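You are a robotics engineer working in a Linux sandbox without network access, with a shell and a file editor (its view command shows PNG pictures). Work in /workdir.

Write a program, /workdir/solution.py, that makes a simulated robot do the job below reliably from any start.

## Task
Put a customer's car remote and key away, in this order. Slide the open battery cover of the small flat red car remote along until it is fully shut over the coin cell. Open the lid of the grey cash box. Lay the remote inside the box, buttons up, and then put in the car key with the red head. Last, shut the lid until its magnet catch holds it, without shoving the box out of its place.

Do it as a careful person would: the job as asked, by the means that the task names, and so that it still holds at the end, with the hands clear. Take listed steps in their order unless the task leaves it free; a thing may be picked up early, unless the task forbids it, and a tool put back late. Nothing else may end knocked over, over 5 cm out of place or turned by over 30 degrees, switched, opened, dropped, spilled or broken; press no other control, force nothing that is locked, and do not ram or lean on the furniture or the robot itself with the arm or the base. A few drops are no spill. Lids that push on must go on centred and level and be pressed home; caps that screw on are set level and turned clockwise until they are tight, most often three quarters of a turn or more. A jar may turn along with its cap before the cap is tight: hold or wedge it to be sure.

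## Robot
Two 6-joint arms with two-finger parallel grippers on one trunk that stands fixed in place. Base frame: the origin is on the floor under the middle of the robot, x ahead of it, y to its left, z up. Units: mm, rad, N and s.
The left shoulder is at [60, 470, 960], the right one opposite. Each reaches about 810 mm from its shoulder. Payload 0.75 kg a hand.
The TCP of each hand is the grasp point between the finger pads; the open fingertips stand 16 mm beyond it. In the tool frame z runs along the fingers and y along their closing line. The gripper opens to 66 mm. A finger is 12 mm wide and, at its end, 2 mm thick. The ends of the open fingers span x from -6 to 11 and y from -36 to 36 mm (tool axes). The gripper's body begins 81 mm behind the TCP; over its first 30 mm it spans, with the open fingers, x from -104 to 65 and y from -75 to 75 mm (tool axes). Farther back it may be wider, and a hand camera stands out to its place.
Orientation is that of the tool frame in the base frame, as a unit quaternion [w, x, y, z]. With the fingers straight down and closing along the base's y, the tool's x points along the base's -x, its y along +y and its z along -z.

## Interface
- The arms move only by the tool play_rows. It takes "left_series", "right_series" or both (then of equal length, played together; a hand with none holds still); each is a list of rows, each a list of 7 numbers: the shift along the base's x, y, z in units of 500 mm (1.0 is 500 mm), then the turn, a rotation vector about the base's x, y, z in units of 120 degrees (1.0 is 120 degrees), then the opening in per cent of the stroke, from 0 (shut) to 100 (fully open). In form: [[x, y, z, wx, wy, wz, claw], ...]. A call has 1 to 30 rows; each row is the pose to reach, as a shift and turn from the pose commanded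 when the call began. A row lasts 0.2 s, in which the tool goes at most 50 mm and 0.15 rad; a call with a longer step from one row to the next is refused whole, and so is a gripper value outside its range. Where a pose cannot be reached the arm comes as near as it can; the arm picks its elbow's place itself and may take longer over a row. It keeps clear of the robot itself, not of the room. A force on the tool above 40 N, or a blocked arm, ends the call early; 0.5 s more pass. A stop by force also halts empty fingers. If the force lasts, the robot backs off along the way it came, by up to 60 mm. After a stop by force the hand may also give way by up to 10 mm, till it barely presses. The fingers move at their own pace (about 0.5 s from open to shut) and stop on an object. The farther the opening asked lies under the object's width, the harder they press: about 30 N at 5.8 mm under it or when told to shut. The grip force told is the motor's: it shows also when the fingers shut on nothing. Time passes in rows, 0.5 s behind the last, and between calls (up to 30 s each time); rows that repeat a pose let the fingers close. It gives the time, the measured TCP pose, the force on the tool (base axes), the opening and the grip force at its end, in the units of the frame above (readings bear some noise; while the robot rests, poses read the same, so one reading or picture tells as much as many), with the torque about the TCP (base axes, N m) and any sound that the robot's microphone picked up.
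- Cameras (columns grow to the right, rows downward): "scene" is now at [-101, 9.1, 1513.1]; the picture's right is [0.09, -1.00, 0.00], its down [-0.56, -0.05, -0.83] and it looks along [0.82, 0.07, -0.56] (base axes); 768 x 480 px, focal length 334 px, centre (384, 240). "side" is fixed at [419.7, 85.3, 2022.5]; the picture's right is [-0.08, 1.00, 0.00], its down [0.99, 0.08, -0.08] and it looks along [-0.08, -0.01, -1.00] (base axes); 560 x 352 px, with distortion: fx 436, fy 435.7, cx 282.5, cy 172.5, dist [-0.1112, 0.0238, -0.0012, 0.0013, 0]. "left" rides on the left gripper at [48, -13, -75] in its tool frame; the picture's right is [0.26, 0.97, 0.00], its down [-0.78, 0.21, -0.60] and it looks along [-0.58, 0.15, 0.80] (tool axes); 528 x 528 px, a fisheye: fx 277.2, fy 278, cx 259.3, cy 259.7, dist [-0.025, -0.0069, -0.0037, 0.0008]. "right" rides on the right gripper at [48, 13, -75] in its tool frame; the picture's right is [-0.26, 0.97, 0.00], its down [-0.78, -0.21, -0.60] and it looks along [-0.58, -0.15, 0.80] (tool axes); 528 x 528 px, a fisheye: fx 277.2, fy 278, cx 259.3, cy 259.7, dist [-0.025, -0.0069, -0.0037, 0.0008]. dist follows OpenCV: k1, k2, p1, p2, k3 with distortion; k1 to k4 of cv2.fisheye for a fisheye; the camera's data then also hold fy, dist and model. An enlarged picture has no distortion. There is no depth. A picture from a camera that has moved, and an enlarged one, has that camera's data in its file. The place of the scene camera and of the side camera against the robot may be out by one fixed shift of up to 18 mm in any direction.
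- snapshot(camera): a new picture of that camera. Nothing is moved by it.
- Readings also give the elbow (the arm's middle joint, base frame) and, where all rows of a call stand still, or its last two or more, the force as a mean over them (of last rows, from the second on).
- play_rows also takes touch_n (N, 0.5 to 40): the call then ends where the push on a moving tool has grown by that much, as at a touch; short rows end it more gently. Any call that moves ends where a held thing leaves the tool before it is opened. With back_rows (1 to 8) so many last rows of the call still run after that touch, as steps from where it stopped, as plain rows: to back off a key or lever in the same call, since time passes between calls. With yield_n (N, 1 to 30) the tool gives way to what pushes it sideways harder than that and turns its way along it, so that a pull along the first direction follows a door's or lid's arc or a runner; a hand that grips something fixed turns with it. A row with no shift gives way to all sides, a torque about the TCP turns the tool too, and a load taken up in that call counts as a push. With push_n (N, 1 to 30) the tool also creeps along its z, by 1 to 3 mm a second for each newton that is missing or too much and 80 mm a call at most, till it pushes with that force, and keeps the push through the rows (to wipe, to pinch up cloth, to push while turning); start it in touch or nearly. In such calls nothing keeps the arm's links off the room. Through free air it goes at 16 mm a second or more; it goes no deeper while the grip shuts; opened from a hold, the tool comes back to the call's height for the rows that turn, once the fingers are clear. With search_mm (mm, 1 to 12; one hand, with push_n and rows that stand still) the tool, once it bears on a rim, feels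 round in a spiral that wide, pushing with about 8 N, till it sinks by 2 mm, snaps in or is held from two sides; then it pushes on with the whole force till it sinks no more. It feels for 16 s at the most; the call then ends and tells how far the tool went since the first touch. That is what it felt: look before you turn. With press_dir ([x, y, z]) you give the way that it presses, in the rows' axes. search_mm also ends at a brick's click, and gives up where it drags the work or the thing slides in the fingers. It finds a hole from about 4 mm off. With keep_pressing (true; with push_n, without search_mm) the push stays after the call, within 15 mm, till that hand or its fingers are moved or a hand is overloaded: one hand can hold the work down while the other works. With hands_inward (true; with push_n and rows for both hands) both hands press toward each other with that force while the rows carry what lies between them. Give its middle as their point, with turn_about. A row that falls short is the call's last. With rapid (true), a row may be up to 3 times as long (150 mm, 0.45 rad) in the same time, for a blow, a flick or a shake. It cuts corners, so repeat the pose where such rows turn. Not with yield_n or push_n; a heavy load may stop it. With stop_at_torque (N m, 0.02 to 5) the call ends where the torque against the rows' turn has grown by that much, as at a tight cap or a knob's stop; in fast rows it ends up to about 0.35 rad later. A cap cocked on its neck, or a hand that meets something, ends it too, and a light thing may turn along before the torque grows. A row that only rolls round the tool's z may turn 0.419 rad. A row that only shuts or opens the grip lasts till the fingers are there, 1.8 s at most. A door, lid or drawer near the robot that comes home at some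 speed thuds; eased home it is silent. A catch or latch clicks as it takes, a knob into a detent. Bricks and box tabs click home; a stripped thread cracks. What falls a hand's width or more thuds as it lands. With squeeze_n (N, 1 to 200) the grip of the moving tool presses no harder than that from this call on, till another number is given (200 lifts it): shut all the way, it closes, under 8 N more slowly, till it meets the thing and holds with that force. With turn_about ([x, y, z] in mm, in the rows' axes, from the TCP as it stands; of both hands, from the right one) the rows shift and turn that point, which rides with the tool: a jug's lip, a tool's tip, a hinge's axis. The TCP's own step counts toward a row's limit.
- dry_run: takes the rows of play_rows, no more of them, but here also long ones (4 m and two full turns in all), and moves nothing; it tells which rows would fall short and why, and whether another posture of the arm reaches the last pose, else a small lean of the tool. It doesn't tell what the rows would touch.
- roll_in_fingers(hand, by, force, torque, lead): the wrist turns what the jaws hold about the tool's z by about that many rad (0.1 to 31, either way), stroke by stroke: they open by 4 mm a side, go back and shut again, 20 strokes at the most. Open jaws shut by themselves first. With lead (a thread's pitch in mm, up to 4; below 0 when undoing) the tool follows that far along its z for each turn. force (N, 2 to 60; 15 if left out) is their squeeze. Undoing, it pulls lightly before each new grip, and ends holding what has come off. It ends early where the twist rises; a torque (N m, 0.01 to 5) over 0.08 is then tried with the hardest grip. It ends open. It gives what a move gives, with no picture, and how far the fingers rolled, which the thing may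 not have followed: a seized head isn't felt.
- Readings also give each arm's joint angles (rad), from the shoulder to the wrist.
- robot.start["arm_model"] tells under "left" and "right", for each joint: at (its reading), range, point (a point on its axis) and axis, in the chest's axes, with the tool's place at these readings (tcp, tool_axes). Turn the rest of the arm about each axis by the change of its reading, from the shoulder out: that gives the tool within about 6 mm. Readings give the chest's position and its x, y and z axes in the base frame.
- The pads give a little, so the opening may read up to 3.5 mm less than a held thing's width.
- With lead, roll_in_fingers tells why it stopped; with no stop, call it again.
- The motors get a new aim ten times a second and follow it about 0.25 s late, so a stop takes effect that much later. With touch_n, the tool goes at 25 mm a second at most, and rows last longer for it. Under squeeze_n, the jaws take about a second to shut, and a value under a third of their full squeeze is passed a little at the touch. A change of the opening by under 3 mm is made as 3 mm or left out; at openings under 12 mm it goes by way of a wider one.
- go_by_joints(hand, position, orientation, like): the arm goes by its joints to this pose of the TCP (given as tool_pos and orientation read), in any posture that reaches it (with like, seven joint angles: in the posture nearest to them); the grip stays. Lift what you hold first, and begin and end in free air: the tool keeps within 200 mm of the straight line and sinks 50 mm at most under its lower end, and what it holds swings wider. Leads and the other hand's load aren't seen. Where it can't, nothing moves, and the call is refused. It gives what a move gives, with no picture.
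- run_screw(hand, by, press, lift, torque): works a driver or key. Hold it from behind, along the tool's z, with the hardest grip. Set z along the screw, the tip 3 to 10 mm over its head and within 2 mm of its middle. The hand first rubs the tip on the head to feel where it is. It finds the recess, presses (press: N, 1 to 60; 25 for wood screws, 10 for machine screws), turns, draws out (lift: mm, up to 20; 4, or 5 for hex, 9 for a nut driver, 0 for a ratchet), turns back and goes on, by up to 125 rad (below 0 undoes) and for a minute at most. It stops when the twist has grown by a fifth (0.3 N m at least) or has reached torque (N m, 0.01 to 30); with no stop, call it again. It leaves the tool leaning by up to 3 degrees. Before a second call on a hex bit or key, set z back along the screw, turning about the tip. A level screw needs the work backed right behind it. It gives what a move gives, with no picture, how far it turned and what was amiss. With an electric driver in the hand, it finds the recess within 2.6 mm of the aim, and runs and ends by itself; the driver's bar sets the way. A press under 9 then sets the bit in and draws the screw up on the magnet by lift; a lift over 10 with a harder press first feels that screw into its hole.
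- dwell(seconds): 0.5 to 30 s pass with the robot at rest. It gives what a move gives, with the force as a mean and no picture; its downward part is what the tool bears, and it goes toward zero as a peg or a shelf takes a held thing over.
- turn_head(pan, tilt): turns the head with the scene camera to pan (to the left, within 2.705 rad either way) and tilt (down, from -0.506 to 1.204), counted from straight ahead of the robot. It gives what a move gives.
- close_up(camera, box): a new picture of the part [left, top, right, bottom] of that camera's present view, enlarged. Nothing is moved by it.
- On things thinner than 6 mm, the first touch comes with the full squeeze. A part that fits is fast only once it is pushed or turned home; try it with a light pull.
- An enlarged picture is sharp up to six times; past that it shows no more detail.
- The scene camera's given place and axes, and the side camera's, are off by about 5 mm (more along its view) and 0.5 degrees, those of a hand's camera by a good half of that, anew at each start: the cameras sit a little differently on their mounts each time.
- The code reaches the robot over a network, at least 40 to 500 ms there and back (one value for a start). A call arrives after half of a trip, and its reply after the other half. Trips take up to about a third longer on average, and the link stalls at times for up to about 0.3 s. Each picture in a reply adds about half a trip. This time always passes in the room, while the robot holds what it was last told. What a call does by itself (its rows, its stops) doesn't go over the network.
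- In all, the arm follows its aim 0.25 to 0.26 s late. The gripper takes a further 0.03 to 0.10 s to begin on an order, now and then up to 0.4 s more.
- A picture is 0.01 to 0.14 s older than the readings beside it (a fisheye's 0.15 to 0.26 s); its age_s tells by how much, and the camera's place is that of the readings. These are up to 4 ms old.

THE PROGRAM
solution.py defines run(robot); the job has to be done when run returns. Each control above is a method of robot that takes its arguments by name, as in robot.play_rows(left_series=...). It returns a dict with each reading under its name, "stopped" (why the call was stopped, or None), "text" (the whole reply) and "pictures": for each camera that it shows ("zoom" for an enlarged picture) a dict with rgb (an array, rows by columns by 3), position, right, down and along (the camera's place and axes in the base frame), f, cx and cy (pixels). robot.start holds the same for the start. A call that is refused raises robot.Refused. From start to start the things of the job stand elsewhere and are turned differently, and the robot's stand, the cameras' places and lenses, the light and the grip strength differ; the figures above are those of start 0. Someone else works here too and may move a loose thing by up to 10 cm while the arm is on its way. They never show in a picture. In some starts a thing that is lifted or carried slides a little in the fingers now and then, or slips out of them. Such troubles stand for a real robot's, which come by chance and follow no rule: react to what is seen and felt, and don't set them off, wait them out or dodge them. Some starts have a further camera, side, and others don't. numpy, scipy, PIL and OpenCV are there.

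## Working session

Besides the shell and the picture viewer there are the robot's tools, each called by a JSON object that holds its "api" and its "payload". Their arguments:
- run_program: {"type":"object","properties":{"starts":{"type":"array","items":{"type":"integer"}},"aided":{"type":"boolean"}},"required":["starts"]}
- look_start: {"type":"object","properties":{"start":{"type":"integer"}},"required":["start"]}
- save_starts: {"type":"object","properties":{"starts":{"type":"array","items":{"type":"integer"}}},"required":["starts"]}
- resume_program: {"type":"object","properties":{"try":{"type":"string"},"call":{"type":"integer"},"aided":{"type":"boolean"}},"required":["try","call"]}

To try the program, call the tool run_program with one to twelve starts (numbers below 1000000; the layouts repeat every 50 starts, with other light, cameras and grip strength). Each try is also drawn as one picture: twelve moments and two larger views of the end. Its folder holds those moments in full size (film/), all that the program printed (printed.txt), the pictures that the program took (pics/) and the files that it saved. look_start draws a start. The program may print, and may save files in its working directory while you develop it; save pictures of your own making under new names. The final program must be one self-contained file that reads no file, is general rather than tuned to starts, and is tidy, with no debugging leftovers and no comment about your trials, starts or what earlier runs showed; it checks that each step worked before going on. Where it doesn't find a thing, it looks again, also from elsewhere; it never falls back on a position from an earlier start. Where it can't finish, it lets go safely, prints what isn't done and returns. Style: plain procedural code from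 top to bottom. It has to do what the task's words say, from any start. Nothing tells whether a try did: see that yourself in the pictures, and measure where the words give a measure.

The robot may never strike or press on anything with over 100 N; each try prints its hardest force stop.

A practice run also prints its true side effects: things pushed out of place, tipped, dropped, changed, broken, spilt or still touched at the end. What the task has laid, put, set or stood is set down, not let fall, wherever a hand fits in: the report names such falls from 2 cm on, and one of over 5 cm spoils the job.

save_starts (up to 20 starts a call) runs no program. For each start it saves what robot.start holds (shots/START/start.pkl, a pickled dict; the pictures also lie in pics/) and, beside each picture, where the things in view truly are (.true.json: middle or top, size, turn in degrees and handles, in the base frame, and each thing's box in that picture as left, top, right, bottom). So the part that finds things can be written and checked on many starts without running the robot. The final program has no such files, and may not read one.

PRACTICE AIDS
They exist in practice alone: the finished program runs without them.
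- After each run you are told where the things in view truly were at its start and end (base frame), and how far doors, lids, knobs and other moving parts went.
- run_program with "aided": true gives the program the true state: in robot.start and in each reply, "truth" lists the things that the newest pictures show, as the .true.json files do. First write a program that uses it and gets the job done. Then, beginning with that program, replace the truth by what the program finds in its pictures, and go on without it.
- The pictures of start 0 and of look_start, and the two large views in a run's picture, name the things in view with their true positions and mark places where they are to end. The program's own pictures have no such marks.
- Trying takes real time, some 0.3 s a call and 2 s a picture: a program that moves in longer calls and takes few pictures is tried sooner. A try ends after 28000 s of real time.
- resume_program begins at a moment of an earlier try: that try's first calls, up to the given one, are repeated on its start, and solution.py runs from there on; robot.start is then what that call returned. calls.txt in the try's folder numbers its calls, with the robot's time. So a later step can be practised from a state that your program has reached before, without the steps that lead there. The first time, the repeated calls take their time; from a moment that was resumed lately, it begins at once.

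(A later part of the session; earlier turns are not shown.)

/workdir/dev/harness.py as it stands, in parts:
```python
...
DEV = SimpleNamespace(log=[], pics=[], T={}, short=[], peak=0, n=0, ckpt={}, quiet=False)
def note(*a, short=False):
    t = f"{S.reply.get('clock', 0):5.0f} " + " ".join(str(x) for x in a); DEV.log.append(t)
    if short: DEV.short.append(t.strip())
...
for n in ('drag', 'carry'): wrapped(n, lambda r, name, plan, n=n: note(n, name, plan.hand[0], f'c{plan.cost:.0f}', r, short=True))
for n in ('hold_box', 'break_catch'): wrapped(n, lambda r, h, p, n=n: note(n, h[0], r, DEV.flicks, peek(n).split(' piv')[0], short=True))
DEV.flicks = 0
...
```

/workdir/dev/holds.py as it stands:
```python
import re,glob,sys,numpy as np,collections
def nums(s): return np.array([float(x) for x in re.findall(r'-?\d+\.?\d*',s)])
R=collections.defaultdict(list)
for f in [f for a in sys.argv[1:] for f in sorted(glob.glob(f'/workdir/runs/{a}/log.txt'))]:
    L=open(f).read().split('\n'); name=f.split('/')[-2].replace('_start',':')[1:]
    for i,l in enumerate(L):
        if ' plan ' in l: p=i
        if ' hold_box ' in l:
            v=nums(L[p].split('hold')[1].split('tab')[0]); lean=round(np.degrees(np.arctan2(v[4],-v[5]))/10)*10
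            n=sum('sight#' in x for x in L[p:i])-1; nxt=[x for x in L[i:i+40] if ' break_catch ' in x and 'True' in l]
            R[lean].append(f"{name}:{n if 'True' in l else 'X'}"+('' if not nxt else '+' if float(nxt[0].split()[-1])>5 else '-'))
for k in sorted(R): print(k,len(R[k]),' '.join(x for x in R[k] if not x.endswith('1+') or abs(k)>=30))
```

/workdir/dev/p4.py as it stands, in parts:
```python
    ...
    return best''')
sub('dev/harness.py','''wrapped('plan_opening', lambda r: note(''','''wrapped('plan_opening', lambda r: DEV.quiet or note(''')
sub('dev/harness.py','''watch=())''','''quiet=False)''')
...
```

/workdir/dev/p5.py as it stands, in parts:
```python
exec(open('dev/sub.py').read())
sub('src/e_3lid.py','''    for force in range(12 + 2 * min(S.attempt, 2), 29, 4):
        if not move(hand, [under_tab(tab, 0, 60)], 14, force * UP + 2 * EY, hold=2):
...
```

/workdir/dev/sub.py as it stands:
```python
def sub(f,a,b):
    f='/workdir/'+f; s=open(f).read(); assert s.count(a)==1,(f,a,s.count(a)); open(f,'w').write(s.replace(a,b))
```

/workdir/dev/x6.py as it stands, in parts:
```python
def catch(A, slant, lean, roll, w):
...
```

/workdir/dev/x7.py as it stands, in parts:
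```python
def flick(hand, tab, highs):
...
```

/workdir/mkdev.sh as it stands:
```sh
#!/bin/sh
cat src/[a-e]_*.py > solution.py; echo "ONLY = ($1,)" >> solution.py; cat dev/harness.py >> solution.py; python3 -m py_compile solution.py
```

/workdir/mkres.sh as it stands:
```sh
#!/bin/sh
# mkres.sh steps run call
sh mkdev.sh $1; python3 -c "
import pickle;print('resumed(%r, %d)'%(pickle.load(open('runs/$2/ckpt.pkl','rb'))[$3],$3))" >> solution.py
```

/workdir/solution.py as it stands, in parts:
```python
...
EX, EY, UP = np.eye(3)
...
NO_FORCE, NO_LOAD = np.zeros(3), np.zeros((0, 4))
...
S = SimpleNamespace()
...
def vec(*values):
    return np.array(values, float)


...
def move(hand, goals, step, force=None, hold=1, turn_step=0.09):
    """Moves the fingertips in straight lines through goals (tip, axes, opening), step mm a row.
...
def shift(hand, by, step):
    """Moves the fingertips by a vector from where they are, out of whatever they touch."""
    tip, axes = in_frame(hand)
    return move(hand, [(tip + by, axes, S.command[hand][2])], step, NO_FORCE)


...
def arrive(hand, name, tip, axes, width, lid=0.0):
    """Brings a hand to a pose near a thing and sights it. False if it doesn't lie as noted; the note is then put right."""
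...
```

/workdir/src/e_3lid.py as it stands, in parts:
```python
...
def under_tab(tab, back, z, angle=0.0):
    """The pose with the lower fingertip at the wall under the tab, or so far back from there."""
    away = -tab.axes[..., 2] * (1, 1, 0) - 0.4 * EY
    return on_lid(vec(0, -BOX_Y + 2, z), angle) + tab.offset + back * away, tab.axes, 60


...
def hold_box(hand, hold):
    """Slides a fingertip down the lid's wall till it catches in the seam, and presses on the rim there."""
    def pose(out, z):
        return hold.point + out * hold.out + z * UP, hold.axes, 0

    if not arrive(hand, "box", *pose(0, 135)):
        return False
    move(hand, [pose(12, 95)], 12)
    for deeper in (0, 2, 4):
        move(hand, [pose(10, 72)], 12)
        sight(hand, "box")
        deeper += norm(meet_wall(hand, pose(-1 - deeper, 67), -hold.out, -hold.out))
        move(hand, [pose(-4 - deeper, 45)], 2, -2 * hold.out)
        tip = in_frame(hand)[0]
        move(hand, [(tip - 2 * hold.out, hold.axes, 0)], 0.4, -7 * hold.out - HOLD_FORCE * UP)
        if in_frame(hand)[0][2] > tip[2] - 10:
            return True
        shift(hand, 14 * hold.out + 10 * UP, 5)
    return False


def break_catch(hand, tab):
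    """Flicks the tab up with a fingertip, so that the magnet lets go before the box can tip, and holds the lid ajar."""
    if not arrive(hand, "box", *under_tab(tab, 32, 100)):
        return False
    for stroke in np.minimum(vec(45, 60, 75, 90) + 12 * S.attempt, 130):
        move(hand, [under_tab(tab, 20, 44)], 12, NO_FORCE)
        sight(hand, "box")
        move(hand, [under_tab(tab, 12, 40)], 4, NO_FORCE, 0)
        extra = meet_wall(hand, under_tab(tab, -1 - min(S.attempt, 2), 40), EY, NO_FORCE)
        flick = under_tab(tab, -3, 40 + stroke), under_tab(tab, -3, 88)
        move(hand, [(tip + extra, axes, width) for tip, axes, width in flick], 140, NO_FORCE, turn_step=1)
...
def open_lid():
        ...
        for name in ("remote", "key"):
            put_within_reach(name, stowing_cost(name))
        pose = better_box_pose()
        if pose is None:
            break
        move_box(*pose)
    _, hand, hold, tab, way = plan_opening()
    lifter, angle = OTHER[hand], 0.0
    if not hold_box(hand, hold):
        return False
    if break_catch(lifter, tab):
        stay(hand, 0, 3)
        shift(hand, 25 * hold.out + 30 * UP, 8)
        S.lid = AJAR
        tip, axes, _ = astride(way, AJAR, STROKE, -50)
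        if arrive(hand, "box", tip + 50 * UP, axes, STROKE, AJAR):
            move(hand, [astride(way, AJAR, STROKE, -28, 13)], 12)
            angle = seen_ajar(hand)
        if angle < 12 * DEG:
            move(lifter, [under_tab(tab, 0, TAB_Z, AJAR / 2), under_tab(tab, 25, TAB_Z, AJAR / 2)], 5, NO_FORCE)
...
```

```bash
cd /workdir; cat src/c_see.py
```

```text
# ---------------------------------------------------------------- pictures

def project(picture, points):
    d = np.asarray(points, float) - picture["position"]
    x, y, z = d @ picture["right"], d @ picture["down"], d @ picture["along"]
    if picture.get("model") == "fisheye":
        r = np.hypot(x, y) + 1e-9
        angle = np.minimum(np.arctan2(r, z), 1.4)
        scale = angle * np.polyval([*picture["dist"][::-1], 1], angle ** 2) / r
    else:
        scale = 1 / np.maximum(z, 1)
    return np.stack([picture["cx"] + picture["f"] * x * scale,
                     picture["cy"] + picture.get("fy", picture["f"]) * y * scale], -1)


def sample(picture, image, points, outside=0.0):
    """Values of an image, which is laid out like the picture, where these points show."""
    u = project(picture, points) - 0.5
    return map_coordinates(image, [u[..., 1], u[..., 0]], order=1, cval=outside)


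def blot(picture, corners):
    """Marks the part of a picture that a convex body hides."""
    points = (corners[:, None] + np.linspace(0, 1, 4)[:, None, None, None] * (corners - corners[:, None])).reshape(-1, 3)
    points = points[(points - picture["position"]) @ picture["along"] > 5]
    if len(points):
        cv2.fillConvexPoly(picture["clear"], cv2.convexHull(project(picture, points).astype(np.int32)), 0)


def prepared(picture, camera):
    """Adds to a picture the colour measures that the searches use, and where the arms leave it clear."""
    picture = dict(picture, position=picture["position"] + (camera == "scene") * S.head_shift)
    r, g, b = gaussian_filter(picture["rgb"].astype(np.float32), (0.8, 0.8, 0)).transpose(2, 0, 1) + 8
    picture["red"] = r - (g + b) / 2
    picture["is_red"] = np.clip(((r - g - np.abs(g - b)) / r - 0.1) / 0.2, 0, 1)
    picture["light"] = np.log((r + g + b) / 3)
    picture["warm"] = gaussian_filter(np.log(r / (0.7 * g + 0.3 * b)), 0.6)
    picture["clear"] = np.ones(r.shape, np.float32)
    if picture.get("model") == "fisheye":
        rows, columns = np.indices(r.shape)
        picture["clear"][(np.hypot(columns - picture["cx"], rows - picture["cy"]) > 280) | (rows > 460)] = 0
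    for hand in HANDS:
        tip, axes = read_pose(hand)
        if hand == camera:
            for side, (x0, x1, y1, z1, x2, x3, y2, z2) in itertools.product((1, -1), (
                    (-6, 6, 3, 1, -18, 13, 19, -32), (-18, 13, 19, -32, -31, 31, 30, -70))):
                corners = vec(*itertools.product((x0, x1), (-1, y1), (z1,)), *itertools.product((x2, x3), (-1, y2), (z2,)))
                blot(picture, tip + ((corners + EY * read_width(hand) / 2) * [1, side, 1]) @ axes.T)
            continue
        middles, radii, _ = arm_balls(hand, read_joints(hand), read_width(hand))
        for middle, radius in zip(middles, radii + 16):
            if (middle - picture["position"]) @ picture["along"] > radius:
                size = 1.15 * radius * picture["f"] / norm(middle - picture["position"])
                cv2.circle(picture["clear"], tuple(int(v) for v in project(picture, middle)), int(size), 0, -1)
    return picture


def snapshot(camera):
    return prepared(S.robot.snapshot(camera=camera)["pictures"][camera], camera)


def enlarged(picture, camera, place, size):
    """A close-up of what lies within size mm of a place in the camera's present picture."""
    middle = project(picture, place)
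    half = max(20, size * picture["f"] / norm(place - picture["position"]))
    limit = np.array(picture["rgb"].shape[1::-1])
    low = np.clip(middle - half, 0, limit - 40)
    box = [int(v) for v in (*low, *np.clip(middle + half, low + 40, limit))]
    return prepared(S.robot.close_up(camera=camera, box=box)["pictures"]["zoom"], camera)


def find_fingertips(hand):
    """Where the fingertips lie in tool axes, as the hand's own camera shows them."""
    picture = S.robot.start["pictures"][hand]
    tcp, axes = read_pose(hand)
    image = gaussian_filter(picture["rgb"].astype(np.float32).mean(2), 0.7)
    corners = vec((-13.76, 2.38, -25), (-5, 0, 0), (5, 0, 0), (5, 1.66, 0), (7.64, 9.37, -15)) + EY * read_width(hand) / 2
    points, tangents = np.concatenate([line(a, b, 1.2) for a, b in zip(corners, corners[1:])], 1)
    side = np.repeat([1, -1], len(points))[:, None]
    points, tangents = np.vstack([points, points * [1, -1, 1]]), np.vstack([tangents, tangents * [1, -1, 1]])

    def shown(offset):
        return project(picture, tcp + (points + offset) @ axes.T)

    offset = vec(3, 0, 17.5)
    for reach in (30, 30, 20, 12, 6, 4, 3):
        u = shown(offset)
        normals = unit((shown(offset + 0.1 * tangents) - u)[:, ::-1] * [1, -1]) * side
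        steps = np.arange(-reach, reach + 1.0)
        at = u[:, None] + steps[:, None] * normals[:, None] - 0.5
        slope = np.gradient(map_coordinates(image, [at[..., 1], at[..., 0]], order=1), axis=1)
        index, strength = peaks(slope, 1.0)
        edges = u + (index - reach)[:, None] * normals
        offset = least_squares(lambda d: np.sum((shown(d) - edges) * normals, 1) * (strength > 6), offset,
                               loss="cauchy", f_scale=reach / 5).x
    return offset if norm(offset - vec(0, 0, 16)) < 12 else vec(0, 0, 16)


# ---------------------------------------------------------------- the shapes of the things

def ring(half_x, half_y, radius, z, x=0.0, y=0.0, n=5):
    """Points round a level rectangle with rounded corners."""
    a = np.linspace(0, np.pi / 2, n)
    quarter = np.column_stack([half_x - radius + radius * np.cos(a), half_y - radius + radius * np.sin(a), np.zeros(n)])
    return np.vstack([quarter * [i, j, 1] for i in (1, -1) for j in (1, -1)]) + [x, y, z]


def line(a, b, step):
    n = max(2, int(norm(b - a) / step))
    return a + (b - a) * (np.arange(n)[:, None] + 0.5) / n, np.tile(unit(b - a), (n, 1))


def bodies(name, lid):
    """A thing as convex bodies, each with 1 if it has the thing's colour and -1 if it stands out from it."""
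    if name == "key":
        return [(np.vstack([ring(18.5 - inset, 13 - inset, 7 - inset, z) for inset, z in ((2, 0), (0, 2), (0, 5), (2, 7))]), 1)]
    if name == "remote":
        case = np.vstack([ring(20, 40, 2, 1.6, n=2), ring(20, 40, 2, 11.4, n=2), ring(18, 38, 0, 0, n=2), ring(18, 38, 0, 13, n=2)])
        return [(case, 1)] + [(np.vstack([ring(r, r, r, z, x, -24, 9) for r, z in ((7.5, 13), (7.5, 17.2), (6.7, 18))]), -1)
                              for x in (9.5, -9.5)]
    tub, top = (np.vstack([ring(BOX_X - inset, BOX_Y - inset, 10, z) for inset, z in levels])
                for levels in (((7.5, 0), (0, 53)), ((0, 54), (2, 75), (8, 78.5), (20, LID_TOP))))
    return [(tub, 1), (on_lid(top, lid), 1)] if lid else [(np.vstack([tub, top]), 1)]


def flattened(eye, body, points):
    """Points on a picture plane that faces the body."""
    w = unit(body.mean(0) - eye)
    u = unit(np.cross(w, vec(0.3, 0.9, 0.1)))
    d = points - eye
    return (1000 * np.column_stack([d @ u, d @ np.cross(w, u)]) / np.maximum(d @ w, 1)[:, None]).astype(np.float32)


def outline(eye, body, step):
    """Points on the outline of a convex body as seen from eye, with tangents and outward normals."""
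    a = body[cv2.convexHull(flattened(eye, body, body), returnPoints=False)[:, 0]]
    sides = np.roll(a, -1, 0) - a
    lengths = norm(np.cross(sides, unit(body.mean(0) - eye))) + 1e-9
    ends = np.r_[0, np.cumsum(lengths)]
    along = np.arange(step / 2, ends[-1], step)
    k = np.searchsorted(ends, along) - 1
    points, tangents = a[k] + sides[k] * ((along - ends[k]) / lengths[k])[:, None], unit(sides[k])
    normals = unit(np.cross(tangents, points - eye))
    return points, tangents, normals * np.sign(np.sum(normals * (points - body.mean(0)), 1))[:, None]


def beside(eye, body, points, margin):
    """Which of the points show outside a convex body's outline."""
    hull = cv2.convexHull(flattened(eye, body, body))
    limit = -1000 * margin / norm(body.mean(0) - eye)
    return np.array([cv2.pointPolygonTest(hull, (float(x), float(y)), True) < limit for x, y in flattened(eye, body, points)], bool)


def facing_lock(eye):
    return norm(eye - LOCK) < 260 and unit(eye - LOCK)[1] < -0.3


def edges_of(name, eye, lid):
    """Edges to be seen from eye: points, tangents, normals, the measure that shows them, how, and if they are the lid's.

    With 1 the measure falls along the normal, with -1 it rises, with 2 it does either, and 0 is a dark line.
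    """
    parts = bodies(name, lid)
    if name != "box":
        return [(*outline(eye, body, 1.5), "red", sign, False) for body, sign in parts]
    found = []
    for number, (body, _) in enumerate(parts):
        edge = np.array(outline(eye, body, 4))
        if lid:
            edge = edge[:, beside(eye, parts[1 - number][0], edge[0], 3)]
        found.append((*edge, "warm", 1, number == 1))
    if lid:
        found.append((*found[1][:3], "light", 2, True))
    elif facing_lock(eye):
        out = about(1, np.arange(-30, 211, 10) * DEG)[..., 0]
        found += [(LOCK + LOCK_RADIUS * out, np.cross(EY, out), out, measure, 2, False) for measure in ("light", "warm")]
    for out, along, depth, half in ((EX, EY, BOX_X, 72), (-EX, EY, BOX_X, 72), (EY, EX, BOX_Y, 112), (-EY, EX, BOX_Y, 112)):
        for inset, z, lifts in ((0.3, RIM, False), (2, 75, True)) if not lid else ((0.3, RIM, False), (0.3, RIM + 1, True)):
            middle, swung = out * (depth - inset) + z * UP, about(0, -lid * lifts)
            points, tangents = line(middle - half * along, middle + half * along, 3 / max(norm(np.cross(along, unit(eye - middle))), 0.2))
            apart = (HINGE[1] - points[:, 1]) * lid > 8
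            points, tangents = on_lid(points, lid * lifts), tangents @ swung.T
            view = unit(eye - points)
            normals, facing = unit(np.cross(view, np.cross(swung[:, 2], view))), view @ swung @ out > 0.3
            if not lid:
                seen, kind = facing & ((view[:, 2] > 0.15) if lifts else (np.abs(points[:, 0]) > 40)), -lifts
            elif lid < 45 * DEG:
                seen, kind = facing & apart, -1 if lifts else 1
            else:
                seen, kind = (facing if lifts else beside(eye, parts[1][0], points, 3)) & apart, 2
            found.append((points[seen], tangents[seen], normals[seen], "light", kind, lifts))
    return found


# ---------------------------------------------------------------- finding the things

def peaks(profiles, weight):
    """Place and height of the highest peak in each row."""
    j = np.argmax((profiles * weight)[:, 1:-1], 1) + 1
    a, b, c = (profiles[np.arange(len(j)), j + k] for k in (-1, 0, 1))
    return j + np.clip(0.5 * (a - c) / np.minimum(a - 2 * b + c, -1e-9), -1, 1), b


def match_edge(picture, place, axes, edge, reach):
    """Looks for an edge within reach mm of where it should show. Gives the points that were found,
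    their pixels, their normals scaled to mm, which are the lid's, and how many points were in view."""
    points, tangents, normals, measure, kind, lifts = edge
    world = points @ axes.T + place
    u = project(picture, world)
    across = unit((project(picture, world + 0.1 * tangents @ axes.T) - u)[:, ::-1] * [1, -1])
    scale = 10 * np.sum(across * (project(picture, world + 0.1 * normals @ axes.T) - u), 1)
    across, scale = across * np.sign(scale)[:, None], np.abs(scale) + 1e-6
    span = (np.clip(reach * scale, 1, 60) + 2)[:, None]
    steps = np.arange(-int(span.max()), int(span.max()) + 1.0)
    at = (u[:, None] + steps[:, None] * across[:, None] - 0.5).transpose(2, 0, 1)[::-1]
    values = map_coordinates(picture[measure], at, order=1, mode="nearest")
    clear = map_coordinates(picture["clear"], at, order=0) > 0
    slope = np.gradient(values, axis=1)
    response = {1: -slope, -1: slope, 2: np.abs(slope), 0: gaussian_filter1d(values, 1.2, 1, order=2, mode="nearest")}[kind]
    index, strength = peaks(response * clear, np.exp(-0.5 * (steps / span) ** 2) * (np.abs(steps) < span))
    seen = clear[:, len(steps) // 2]
    faint = {"red": 1.0, "warm": 0.009, "light": 0.035 if kind else 0.013}[measure] * 280 / picture["f"]
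    good = seen & (strength > max(faint, 0.3 * np.percentile(strength[seen], 80))) if seen.any() else seen
    pixels = u + (index + steps[0])[:, None] * across
    return points[good], pixels[good], (across / np.minimum(scale, 3)[:, None])[good], np.full(good.sum(), lifts), seen.sum()


def fit(picture, name, place, axes, reaches, spread, pivot, lid=0.0):
    """Fits a thing's edges to a picture. Spread tells how far it may shift and turn about the pivot.

    Gives its pose, the share of its edges in view that were found in place, and the angle of a lid that is ajar.
    """
    def posed(change):
        rotation = turn(change[3:6])
        return pivot + rotation @ (place - pivot) + change[:3], rotation @ axes

    def misses(change):
        p, a = posed(change)
        return np.sum((project(picture, on_lid(points, (lid + change[6] - angle) * lifts) @ a.T + p) - pixels) * normals, 1)

    change, spread = np.zeros(7), np.r_[spread, 0.06 if 0 < lid < LID_STOP else 1e-6]
    for reach in reaches:
        (p, a), angle = posed(change), lid and max(lid + change[6], 2 * DEG)
        found = [match_edge(picture, p, a, edge, reach)
                 for edge in edges_of(name, (picture["position"] - p) @ a, angle) if len(edge[0])]
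        points, pixels, normals, lifts = (np.concatenate([part[i] for part in found]) for i in range(4))
        for _ in range(4):
            miss = misses(change)
            slope = np.column_stack([(misses(change + 1e-4 * d) - miss) / 1e-4 for d in np.eye(7)])
            weight = 1 / (reach ** 2 / 4 + 4 * miss ** 2)
            change -= np.linalg.solve(slope.T @ (slope * weight[:, None]) + np.diag(spread ** -2),
                                      slope.T @ (weight * miss) + change / spread ** 2)
    quality = np.sum(np.abs(misses(change)) < 0.7 * reaches[-1]) / max(40, sum(part[4] for part in found))
    return (*posed(change), quality, lid + change[6])


def without(picture, name, margin):
    """The picture with a thing, and so many mm round it, marked as hidden."""
    (place, axes), picture = S.things[name], dict(picture, clear=picture["clear"].copy())
    for body, _ in bodies(name, S.lid):
        blot(picture, place + (body + margin * np.sign(body - body.mean(0)) * (1, 1, 0)) @ axes.T)
    return picture


def search(picture, name, middle, half, lid=0.0, yaws=np.arange(0, 360, 10) * DEG):
    """The upright pose within half (x, y) of middle in which a thing's colour best fills its outline, and a score."""
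    if name == "key" and "remote" in S.things:
        afar = picture.get("model") == "fisheye" and norm(picture["position"] - S.things["remote"][0]) > 280
        picture = without(picture, "remote", 45 if afar else 10)
    cell, level, border, size = (4.0, 45.0, 4, 65) if name == "box" else (1.5, HEIGHT[name], 4, 42)
    counts = (np.asarray(half) / cell).astype(int) + size
    grid = np.stack(np.meshgrid(np.arange(-counts[0], counts[0] + 1), np.arange(-counts[1], counts[1] + 1), [0]), -1)
    points = middle + cell * grid[:, :, 0] + level * UP
    clear = sample(picture, picture["clear"], points)
    if name == "box":
        warm = sample(picture, picture["warm"], points)
        warm -= np.percentile(warm[clear > 0.5], 25) if np.any(clear > 0.5) else 0
        colour = np.clip(np.minimum(warm - 0.06, 0.55 - warm) / 0.1, 0, 1)
    else:
        colour = sample(picture, picture["is_red"], points)

    def share(mask):
        filled, seen = (cv2.matchTemplate(image.astype(np.float32), mask, cv2.TM_CCORR) for image in (colour * clear, clear))
        return (filled + 0.04 * mask.sum()) / (seen + 0.1 * mask.sum() + 1e-6)

    eye, best = picture["position"] - middle, (-np.inf, None, None)
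    for yaw in yaws:
        masks = {sign: np.zeros((2 * size + 1, 2 * size + 1), np.float32) for sign in (1, -1)}
        for body, sign in bodies(name, lid):
            rays = body @ about(2, yaw).T - eye
            flat = eye[:2] + rays[:, :2] * (level - eye[2]) / np.minimum(rays[:, 2:], -20)
            cv2.fillConvexPoly(masks[sign], cv2.convexHull(np.round(flat / cell + size).astype(np.int32)), 1)
        around = cv2.dilate(masks[1], np.ones((3, 3)), iterations=border) - masks[1]
        within = masks[1] if name == "box" else masks[1] - cv2.erode(masks[1], np.ones((3, 3)), iterations=border)
        score = share(within * (1 - masks[-1])) - share(around)
        if masks[-1].any():
            score = score * (1 - 0.25 * share(masks[-1]))
        row, column = np.unravel_index(np.argmax(score), score.shape)
        if score[row, column] > best[0]:
            best = (score[row, column], points[row + size, column + size] - level * UP, about(2, yaw))
    return best[1], best[2], best[0]


def shades(picture, place, axes, points):
    world = place + points @ axes.T
    return np.stack([sample(picture, picture["light"], world), 3 * sample(picture, picture["warm"], world)], -1)


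def stands_out(picture, place, axes, points, reference):
    """How much these points of a thing differ in shade from the reference points."""
    if sample(picture, picture["clear"], place + np.vstack([points, reference]) @ axes.T).mean() < 0.9:
        return 0.0
    plain = np.median(shades(picture, place, axes, reference), 0)
    return np.mean(norm(shades(picture, place, axes, points) - plain)) - np.mean(norm(shades(picture, place, axes, reference) - plain))


def frontness(picture, place, axes):
    """Above 0 if the shut box's -y wall bears the tab and the lock, below 0 if it bears the hinges."""
    eye = (picture["position"] - place) @ axes

    def feature(spans, plain, heights):
        best = 0.0
        for y, z in heights:
            points, reference = (vec(*[(side * x, y, z) for a, b in xs for x in range(a, b, 2) for side in (1, -1)])
                                 for xs in (spans, plain))
            if eye[1] < -BOX_Y - 0.15 * eye[2] or beside(eye, bodies("box", 0)[0][0], points, 0.5).all():
                best = max(best, stands_out(picture, place, axes, points, reference))
        return best

    wall = ((39, 47), (95, 109))
    tab = feature(((0, 30),), wall, ((-88, 57), (-90, 60), (-87, 63)))
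    lock = feature(((0, 8),), ((18, 34),), ((-84, 28), (-84, 33), (-84, 38)))
    return max(tab, lock) - feature(((55, 85),), wall, ((-87, 52), (-88, 55), (-86, 57)))


def lock_offset(picture, place, axes):
    """How far along the front wall the round lock shows from where it should. None if it isn't seen."""
    x, z = combinations(np.arange(-45, 46), np.arange(-6, 7))
    out = about(1, np.arange(0, 360, 15) * DEG)[..., 0]
    inner, outer = (LOCK + np.column_stack([x, 0 * x, z])[:, None] + (LOCK_RADIUS + more) * out for more in (-2, 2))
    clear = np.minimum(*(sample(picture, picture["clear"], place + ring @ axes.T) for ring in (inner, outer))) > 0.9
    contrast = np.minimum(norm(shades(picture, place, axes, inner) - shades(picture, place, axes, outer)), 0.2)
    score = np.sum(contrast * clear, 1) / (clear.sum(1) + 3)
    return x[np.argmax(score)] if score.max() > 0.135 else None


def bladeness(picture, place, axes):
    """How plainly a blade runs from the key's head along its x."""
    blade, left, right = (line(vec(24, y, 3.5), vec(54, y, 3.5), 1)[0] for y in (0, 10, -10))
    return min(stands_out(picture, place, axes, blade, side) for side in (left, right))
```

```bash
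cd /workdir; python3 dev/holds.py '05*' '06*'; grep -h "break_catch" runs/06[0-3]*/log.txt | awk '{print $4,$5}' | sort | uniq -c; grep -n "break_catch\|plan \|move_box" runs/060_start93/log.txt runs/06*_start12/log.txt runs/063_start99/log.txt | cut -c1-200 | head -40
```

```text
-40 23 53:55:1+ 53:68:1- 53:68:1+ 53:69:1- 53:69:1+ 56:77:1- 56:77:1+ 56:79:1- 56:79:X 56:79:X 56:79:X 56:79:X 56:81:1+ 60:129:1- 60:129:1+ 63:99:X 63:99:X 63:99:X 63:99:X 63:99:X 63:99:X 63:99:X 63:99:X
-30 7 52:65:1+ 53:63:1+ 53:69:1- 53:73:1+ 56:60:1+ 60:84:1+ 60:89:1+
-20 6 52:65:1-
-10 10 53:50:2+ 56:66:1-
0 37 51:12:1 52:52:1- 53:57:2+ 56:66:1- 60:93:1- 60:93:1- 60:93:1- 61:93:1- 62:93:2-
10 7 53:57:1- 53:57:1- 56:72:1-
20 1 
     22 True 1
      4 True 2
      4 True 3
      1 True 4
runs/060_start93/log.txt:44:   70 plan 0.7 left hold [-129.3  -41.    -2.4] [ 4.8  0.  -8.7] tab -25.0 [ 0.   9.8 -2.1] way [ -1.  -1. 140.] [-30.   5.   0.  20.]
runs/060_start93/log.txt:63:  123 break_catch r True 1 lid -0.0
runs/060_start93/log.txt:80:  172 plan 1.9 left hold [-129.3  -41.    -2.4] [ 4.8  0.  -8.7] tab -25.0 [ 1.7  9.6 -2.1] way [ -1.  -1. 140.] [-30.   5.   0.  20.]
runs/060_start93/log.txt:99:  226 break_catch r True 2 lid 0.1
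runs/060_start93/log.txt:113:  268 plan 2.3 left hold [-129.3  -41.    -2.4] [ 4.8  0.  -8.7] tab -25.0 [ 1.7  9.6 -2.1] way [ -1.  -1. 140.] [-30.  25.   0.   0.]
runs/060_start93/log.txt:132:  321 break_catch r True 3 lid 0.1
runs/060_start93/log.txt:146:  362 plan 2.7 left hold [-129.3  -40.2   -2.6] [ 4.8  3.  -8.2] tab -25.0 [ 3.3  9.2 -2.1] way [ -1.  -1. 140.] [-30.  25.   0.   0.]
runs/060_start93/log.txt:165:  414 break_catch r True 4 lid 20.9
runs/060_start93/log.txt:265:  676 move_box off [-2.8 -2.8] 0.0
runs/062_start12/log.txt:10:   19 plan 2.3 left hold [-129.3  -41.    -2.4] [ 4.8  0.  -8.7] tab -25.0 [-6.3  7.5 -2.1] way [ -1.  -1. 140.] [  0.   5.   0. -20.]
runs/062_start12/log.txt:34:   70 break_catch r True 2 lid 19.0
runs/063_start99/log.txt:59:  110 move_box off [-8.3 -3. ] -1.6
runs/063_start99/log.txt:73:  146 move_box off [1.1 1.2] 0.3
runs/063_start99/log.txt:74:  146 plan 10.3 right hold [-129.3  -40.7   -2.5] [ 4.8 -5.6 -6.7] tab -25.0 [-8.8  3.2 -3.4] way [ -1.  -1. 140.] [-30.   5.   0.   0.]
runs/063_start99/log.txt:119:  251 move_box off [-6.2 -6.6] -0.3
runs/063_start99/log.txt:133:  286 move_box off [2.2 0. ] -0.2
runs/063_start99/log.txt:134:  286 plan 11.6 right hold [-129.3  -40.7   -2.5] [ 4.8 -5.6 -6.7] tab 25.0 [-9.2  3.3 -2.1] way [ -1.  -1. 140.] [-30.   5.   0.   0.]
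runs/063_start99/log.txt:177:  388 move_box off [-3.8 -2.7] -0.8
runs/063_start99/log.txt:178:  388 plan 12.5 right hold [-129.3  -40.7   -2.5] [ 4.8 -5.6 -6.7] tab 25.0 [-9.2  3.3 -2.1] way [ -1.  -1. 140.] [-30.   5.   0.  20.]
runs/063_start99/log.txt:219:  488 move_box off [-2.5 -1.9] -0.3
runs/063_start99/log.txt:220:  488 plan 12.4 right hold [-129.3  -40.7   -2.5] [ 4.8 -5.6 -6.7] tab -25.0 [-8.8  3.2 -3.4] way [ -1.  -1. 140.] [-30.  25.   0.   0.]
runs/063_start99/log.txt:262:  588 move_box off [-3.5 -2.3] 0.2
runs/063_start99/log.txt:263:  588 plan 14.8 right hold [-129.3  -40.7   -2.5] [ 4.8 -5.6 -6.7] tab 25.0 [-9.2  3.3 -2.1] way [ -1.  -1. 110.] [-30.   5.   0.   0.]
runs/063_start99/log.txt:306:  688 move_box off [-4.8 -5.3] -0.3
runs/063_start99/log.txt:307:  688 plan 14.2 right hold [-129.3  -40.7   -2.5] [ 4.8 -5.6 -6.7] tab 25.0 [-8.5  4.9 -2.1] way [ -1.  -1. 140.] [-30.  25.   0.   0.]
runs/063_start99/log.txt:349:  788 move_box off [-0.7 -2.9] 0.8
runs/063_start99/log.txt:350:  788 plan 13.2 right hold [-129.3  -40.7   -2.5] [ 4.8 -5.6 -6.7] tab -25.0 [-8.8  3.2 -3.4] way [ -1.  -1. 140.] [-30.  25.   0. -20.]
runs/063_start99/log.txt:394:  892 move_box off [0.8 0.6] -0.1
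runs/063_start99/log.txt:395:  892 plan 13.2 right hold [-129.3  -40.7   -2.5] [ 4.8 -5.6 -6.7] tab 25.0 [-9.2  3.3 -2.1] way [ -1.  -1. 140.] [-30.   5.  30.   0.]
```

```bash
cd /workdir; cat > /tmp/e1.py <<'EOF'
exec(open('dev/sub.py').read())
sub('src/e_3lid.py', '''    """Slides a fingertip down the lid's wall till it catches in the seam, and presses on the rim there."""
    def pose(out, z):
        return hold.point + out * hold.out + z * UP, hold.axes, 0

    if not arrive(hand, "box", *pose(0, 135)):
        return False
    move(hand, [pose(12, 95)], 12)
    for deeper in (0, 2, 4):
''', '''    """Slides a fingertip down the lid's wall till it catches in the seam, and presses on the rim there.

    False, with the hand drawn back, if it won't catch.
    """
    def pose(out, z):
        return hold.point + out * hold.out + z * UP, hold.axes, 0

    move(hand, [pose(12, 95)], 12)
    for deeper in (0, 2):
''')
sub('src/e_3lid.py', '''        shift(hand, 14 * hold.out + 10 * UP, 5)
    return False


def break_catch(hand, tab):
    """Flicks the tab up with a fingertip, so that the magnet lets go before the box can tip, and holds the lid ajar."""
    if not arrive(hand, "box", *under_tab(tab, 32, 100)):
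        return False
    for stroke in np.minimum(vec(45, 60, 75, 90) + 12 * S.attempt, 130):
''', '''        shift(hand, 14 * hold.out + 10 * UP, 5)
    move(hand, [pose(30, 80)], 8, NO_FORCE)
    return False


def break_catch(hand, tab, held):
    """Flicks the tab up with a fingertip, so that the magnet lets go before the box can tip, and holds the lid ajar.

    A box that isn't held down takes a quicker flick.
    """
    if not arrive(hand, "box", *under_tab(tab, 32, 100)):
        return False
    for stroke in np.minimum(vec(45, 60, 75, 90) + 12 * S.attempt + 25 * (not held), 125):
''')
sub('src/e_3lid.py', '''    if not hold_box(hand, hold):
        return False
    if break_catch(lifter, tab):
''', '''    if not arrive(hand, "box", hold.point + 135 * UP, hold.axes, 0):
        return False
    held = hold_box(hand, hold)
    if break_catch(lifter, tab, held):
''')
sub('dev/harness.py', "lambda r, h, p, n=n: note(n, h[0], r, DEV.flicks", "lambda r, h, p, *_, n=n: note(n, h[0], r, DEV.flicks")
EOF
python3 /tmp/e1.py; sh mkres.sh 1,2,3,4,5 063_start99 79; tail -c 200 solution.py
```

```text
\x10T0\xae>\x00t\xc9\x11\xfc\xe1\xc8>\xacBU)UB\xb0\xbe\xacBU)UB\xb0\xbe\x87\xc4\xc2\xae\xbbD\xb0>\x94t\x94b\x86\x94u\x8c\x05front\x94h\x9ch\x13C\x08\x00\x00\x00\x00\x00\xe0q@\x94\x86\x94R\x94u.', 79)
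```

{"api": "resume_program", "payload": {"try": "063_start99", "call": 79, "aided": true}}

```text
start 99: the program ran to its end; ended at 432 s after 127 calls; force stops 0; side effects: none; picture: runs/067_start99/film.png
truly, at the start (base frame, mm): red car remote battery cover middle [386.0, -36.0, 894.0], slid to 24.0 (shut 0.0, open 24.0); cash box lid middle [496.0, 168.0, 956.0], turned to -0.0 degrees (shut 0.0, open 105.0); red car remote middle [385.0, -36.0, 886.0], turned 95.0 degrees; car key middle [464.0, 370.0, 883.0], turned 143.0 degrees; battery pack middle [520.0, -570.0, 906.0], turned -82.0 degrees; access card middle [497.0, -322.0, 883.0], turned -91.0 degrees; cash box middle [494.0, 168.0, 906.0], turned 88.0 degrees; battery pack middle [510.0, -680.0, 906.0], turned -95.0 degrees; red car remote unlock button middle [408.0, -25.0, 896.0], slid to -0.0 (shut 0.0, open 2.0); coin cell middle [363.0, -38.0, 890.0], turned 95.0 degrees; access card middle [563.0, -322.0, 883.0], turned -89.0 degrees; card tray middle [530.0, -270.0, 886.0], turned -90.0 degrees; red car remote lock button middle [410.0, -44.0, 896.0], slid to -0.0 (shut 0.0, open 2.0); access card middle [497.0, -218.0, 883.0], turned -91.0 degrees
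truly, at the end (base frame, mm): red car remote battery cover middle [509.0, 168.0, 898.0], slid to 0.0 (shut 0.0, open 24.0); cash box lid middle [495.0, 164.0, 956.0], turned to -0.0 degrees (shut 0.0, open 105.0); red car remote middle [512.0, 145.0, 890.0], turned 8.0 degrees; car key middle [496.0, 225.0, 887.0], turned 9.0 degrees; blister pack middle [451.0, 479.0, 884.0], turned -88.0 degrees; blister pack middle [450.0, 569.0, 884.0], turned -87.0 degrees; blister pack middle [451.0, 659.0, 884.0], turned -91.0 degrees; battery pack middle [520.0, -570.0, 906.0], turned -82.0 degrees; access card middle [497.0, -322.0, 883.0], turned -91.0 degrees; battery pack middle [510.0, -680.0, 906.0], turned -95.0 degrees; access card middle [563.0, -322.0, 883.0], turned -89.0 degrees; card tray middle [530.0, -270.0, 886.0], turned -90.0 degrees; access card middle [497.0, -218.0, 883.0], turned -91.0 degrees; cash box middle [492.0, 164.0, 906.0], turned 89.0 degrees
truly, parts that move: red car remote battery cover slides from 0 (shut) to 24 (open) mm: 24 at the start, 0 to 24 on the way, 0 at the end; cash box lid turns from 0 (shut) to 105 (open) degrees: -0 at the start, -0 to 105 on the way, -0 at the end; red car remote unlock button slides from 0 (shut) to 2 (open) mm: -0 at the start, -0 to -0 on the way, -0 at the end; red car remote lock button slides from 0 (shut) to 2 (open) mm: -0 at the start, -0 to -0 on the way, -0 at the end; label printer print button slides from 0 (shut) to 2 (open) mm: -0 at the start, -0 to -0 on the way, -0 at the end; electronics bench cards drawer slides from 0 (shut) to 330 (open) mm: 0 at the start, 0 to 0 on the way, 0 at the end; label printer lid turns from 0 (shut) to 100 (open) degrees: -0 at the start, -0 to -0 on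 the way, -0 at the end; heat sealer arm turns from 0 (shut) to 28 (open) degrees: -0 at the start, -0 to -0 on the way, -0 at the end
189 hold_box r False 0 lid -0.0; 209 break_catch l True 1 lid 17.8; 222 ajar 19 lid 19.0; 259 == open-box True [452 177 99]; 313 carry remote l c3 True; 313 == layi-rem True [452 177 99]; 357 carry key l c0 True; 357 == putt-key True [452 177 99]; 390 HEARD click; 402 == shut-box True [457 180 98]; 431 move_box off [-0.9 -3.3] 0.4; 431 == leav-box True [492 164 89]
```

View /workdir/runs/067_start99/film.png

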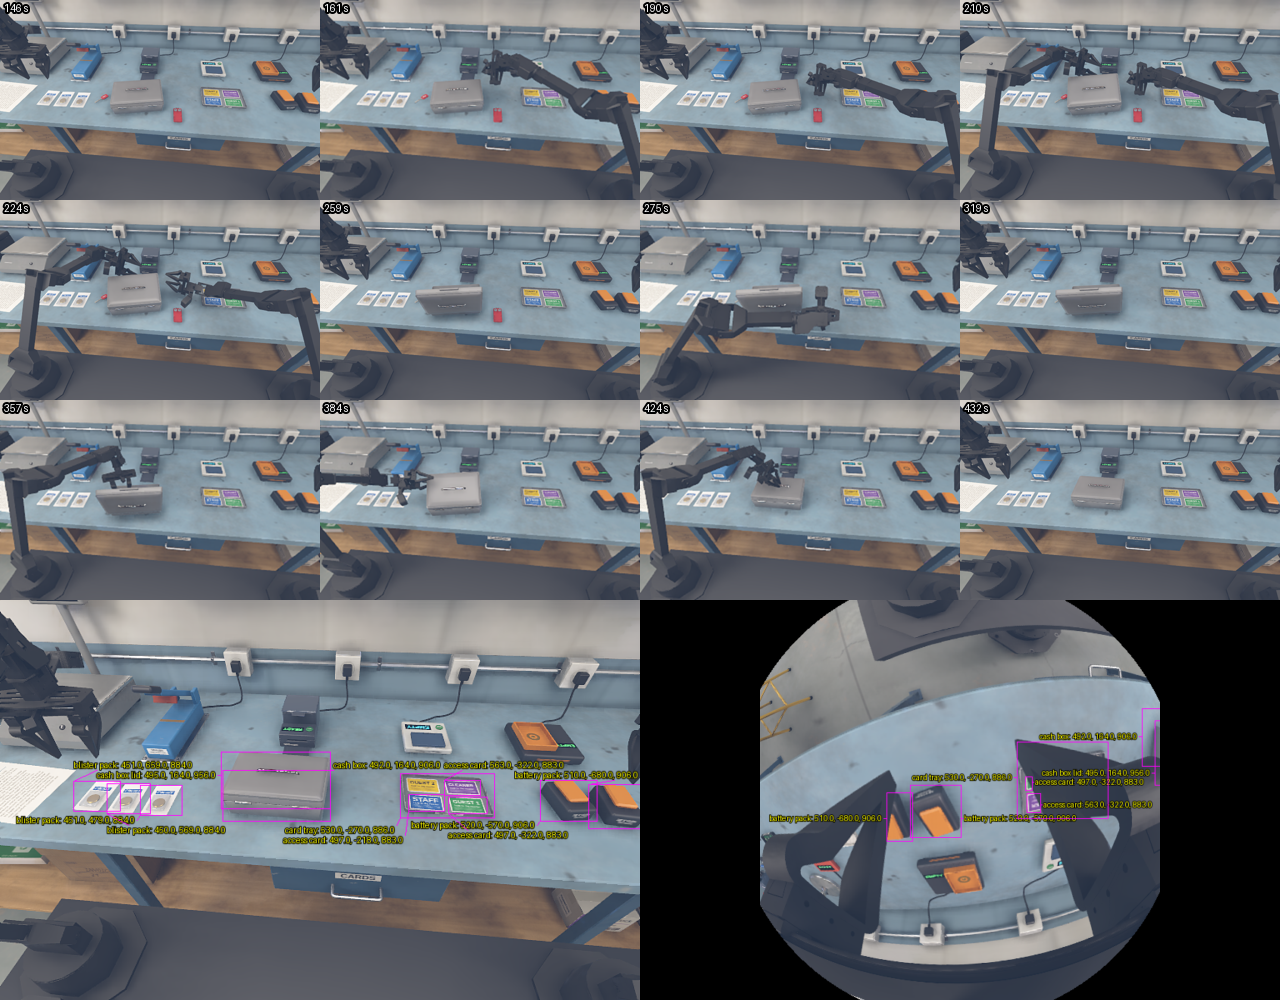

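```bash
cd /workdir; sh mkdev.sh 0,1,2,3,4,5; grep -n 'S.things\[' src/*.py | grep -v '"box"' | cut -c1-170
```

```text
src/b_arm.py:239:    place, frame = S.things[name]
src/b_arm.py:289:    S.frame[hand], S.tilt[hand] = S.things[name], np.eye(3)
src/c_see.py:259:    (place, axes), picture = S.things[name], dict(picture, clear=picture["clear"].copy())
src/c_see.py:268:        afar = picture.get("model") == "fisheye" and norm(picture["position"] - S.things["remote"][0]) > 280
src/d_find.py:53:        yaws = yaw_of(S.things[name][1]) + np.arange(-30, 31, 5) * DEG
src/d_find.py:54:        place, axes, score, lid = max(((*search(picture, name, S.things[name][0], (110, 110), lid, yaws), lid)
src/d_find.py:74:    S.things[name] = pose
src/d_find.py:154:    if seen and abs(yaw_of(S.things[name][1].T @ S.frame[hand][1])) < 20 * DEG:
src/d_find.py:159:            S.things[name] = (vec(*S.frame[hand][0][:2], level), S.frame[hand][1])
src/e_1move.py:51:    return S.things[name][0][None], S.things[name][1][None]
src/e_1move.py:88:    hand, (place, axes) = plan.hand, S.things[name]
src/e_1move.py:171:    S.things[name] = (vec(*at[:2], plan.place[2]), box_axes @ seen_axes.T @ S.frame[hand][1])
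src/e_1move.py:191:    place, axes = S.things[name]
src/e_1move.py:205:    if S.things[name][0][2] < BENCH + 1 and onward(*present_pose(name))[0] < 1.5 * DETOUR:
```

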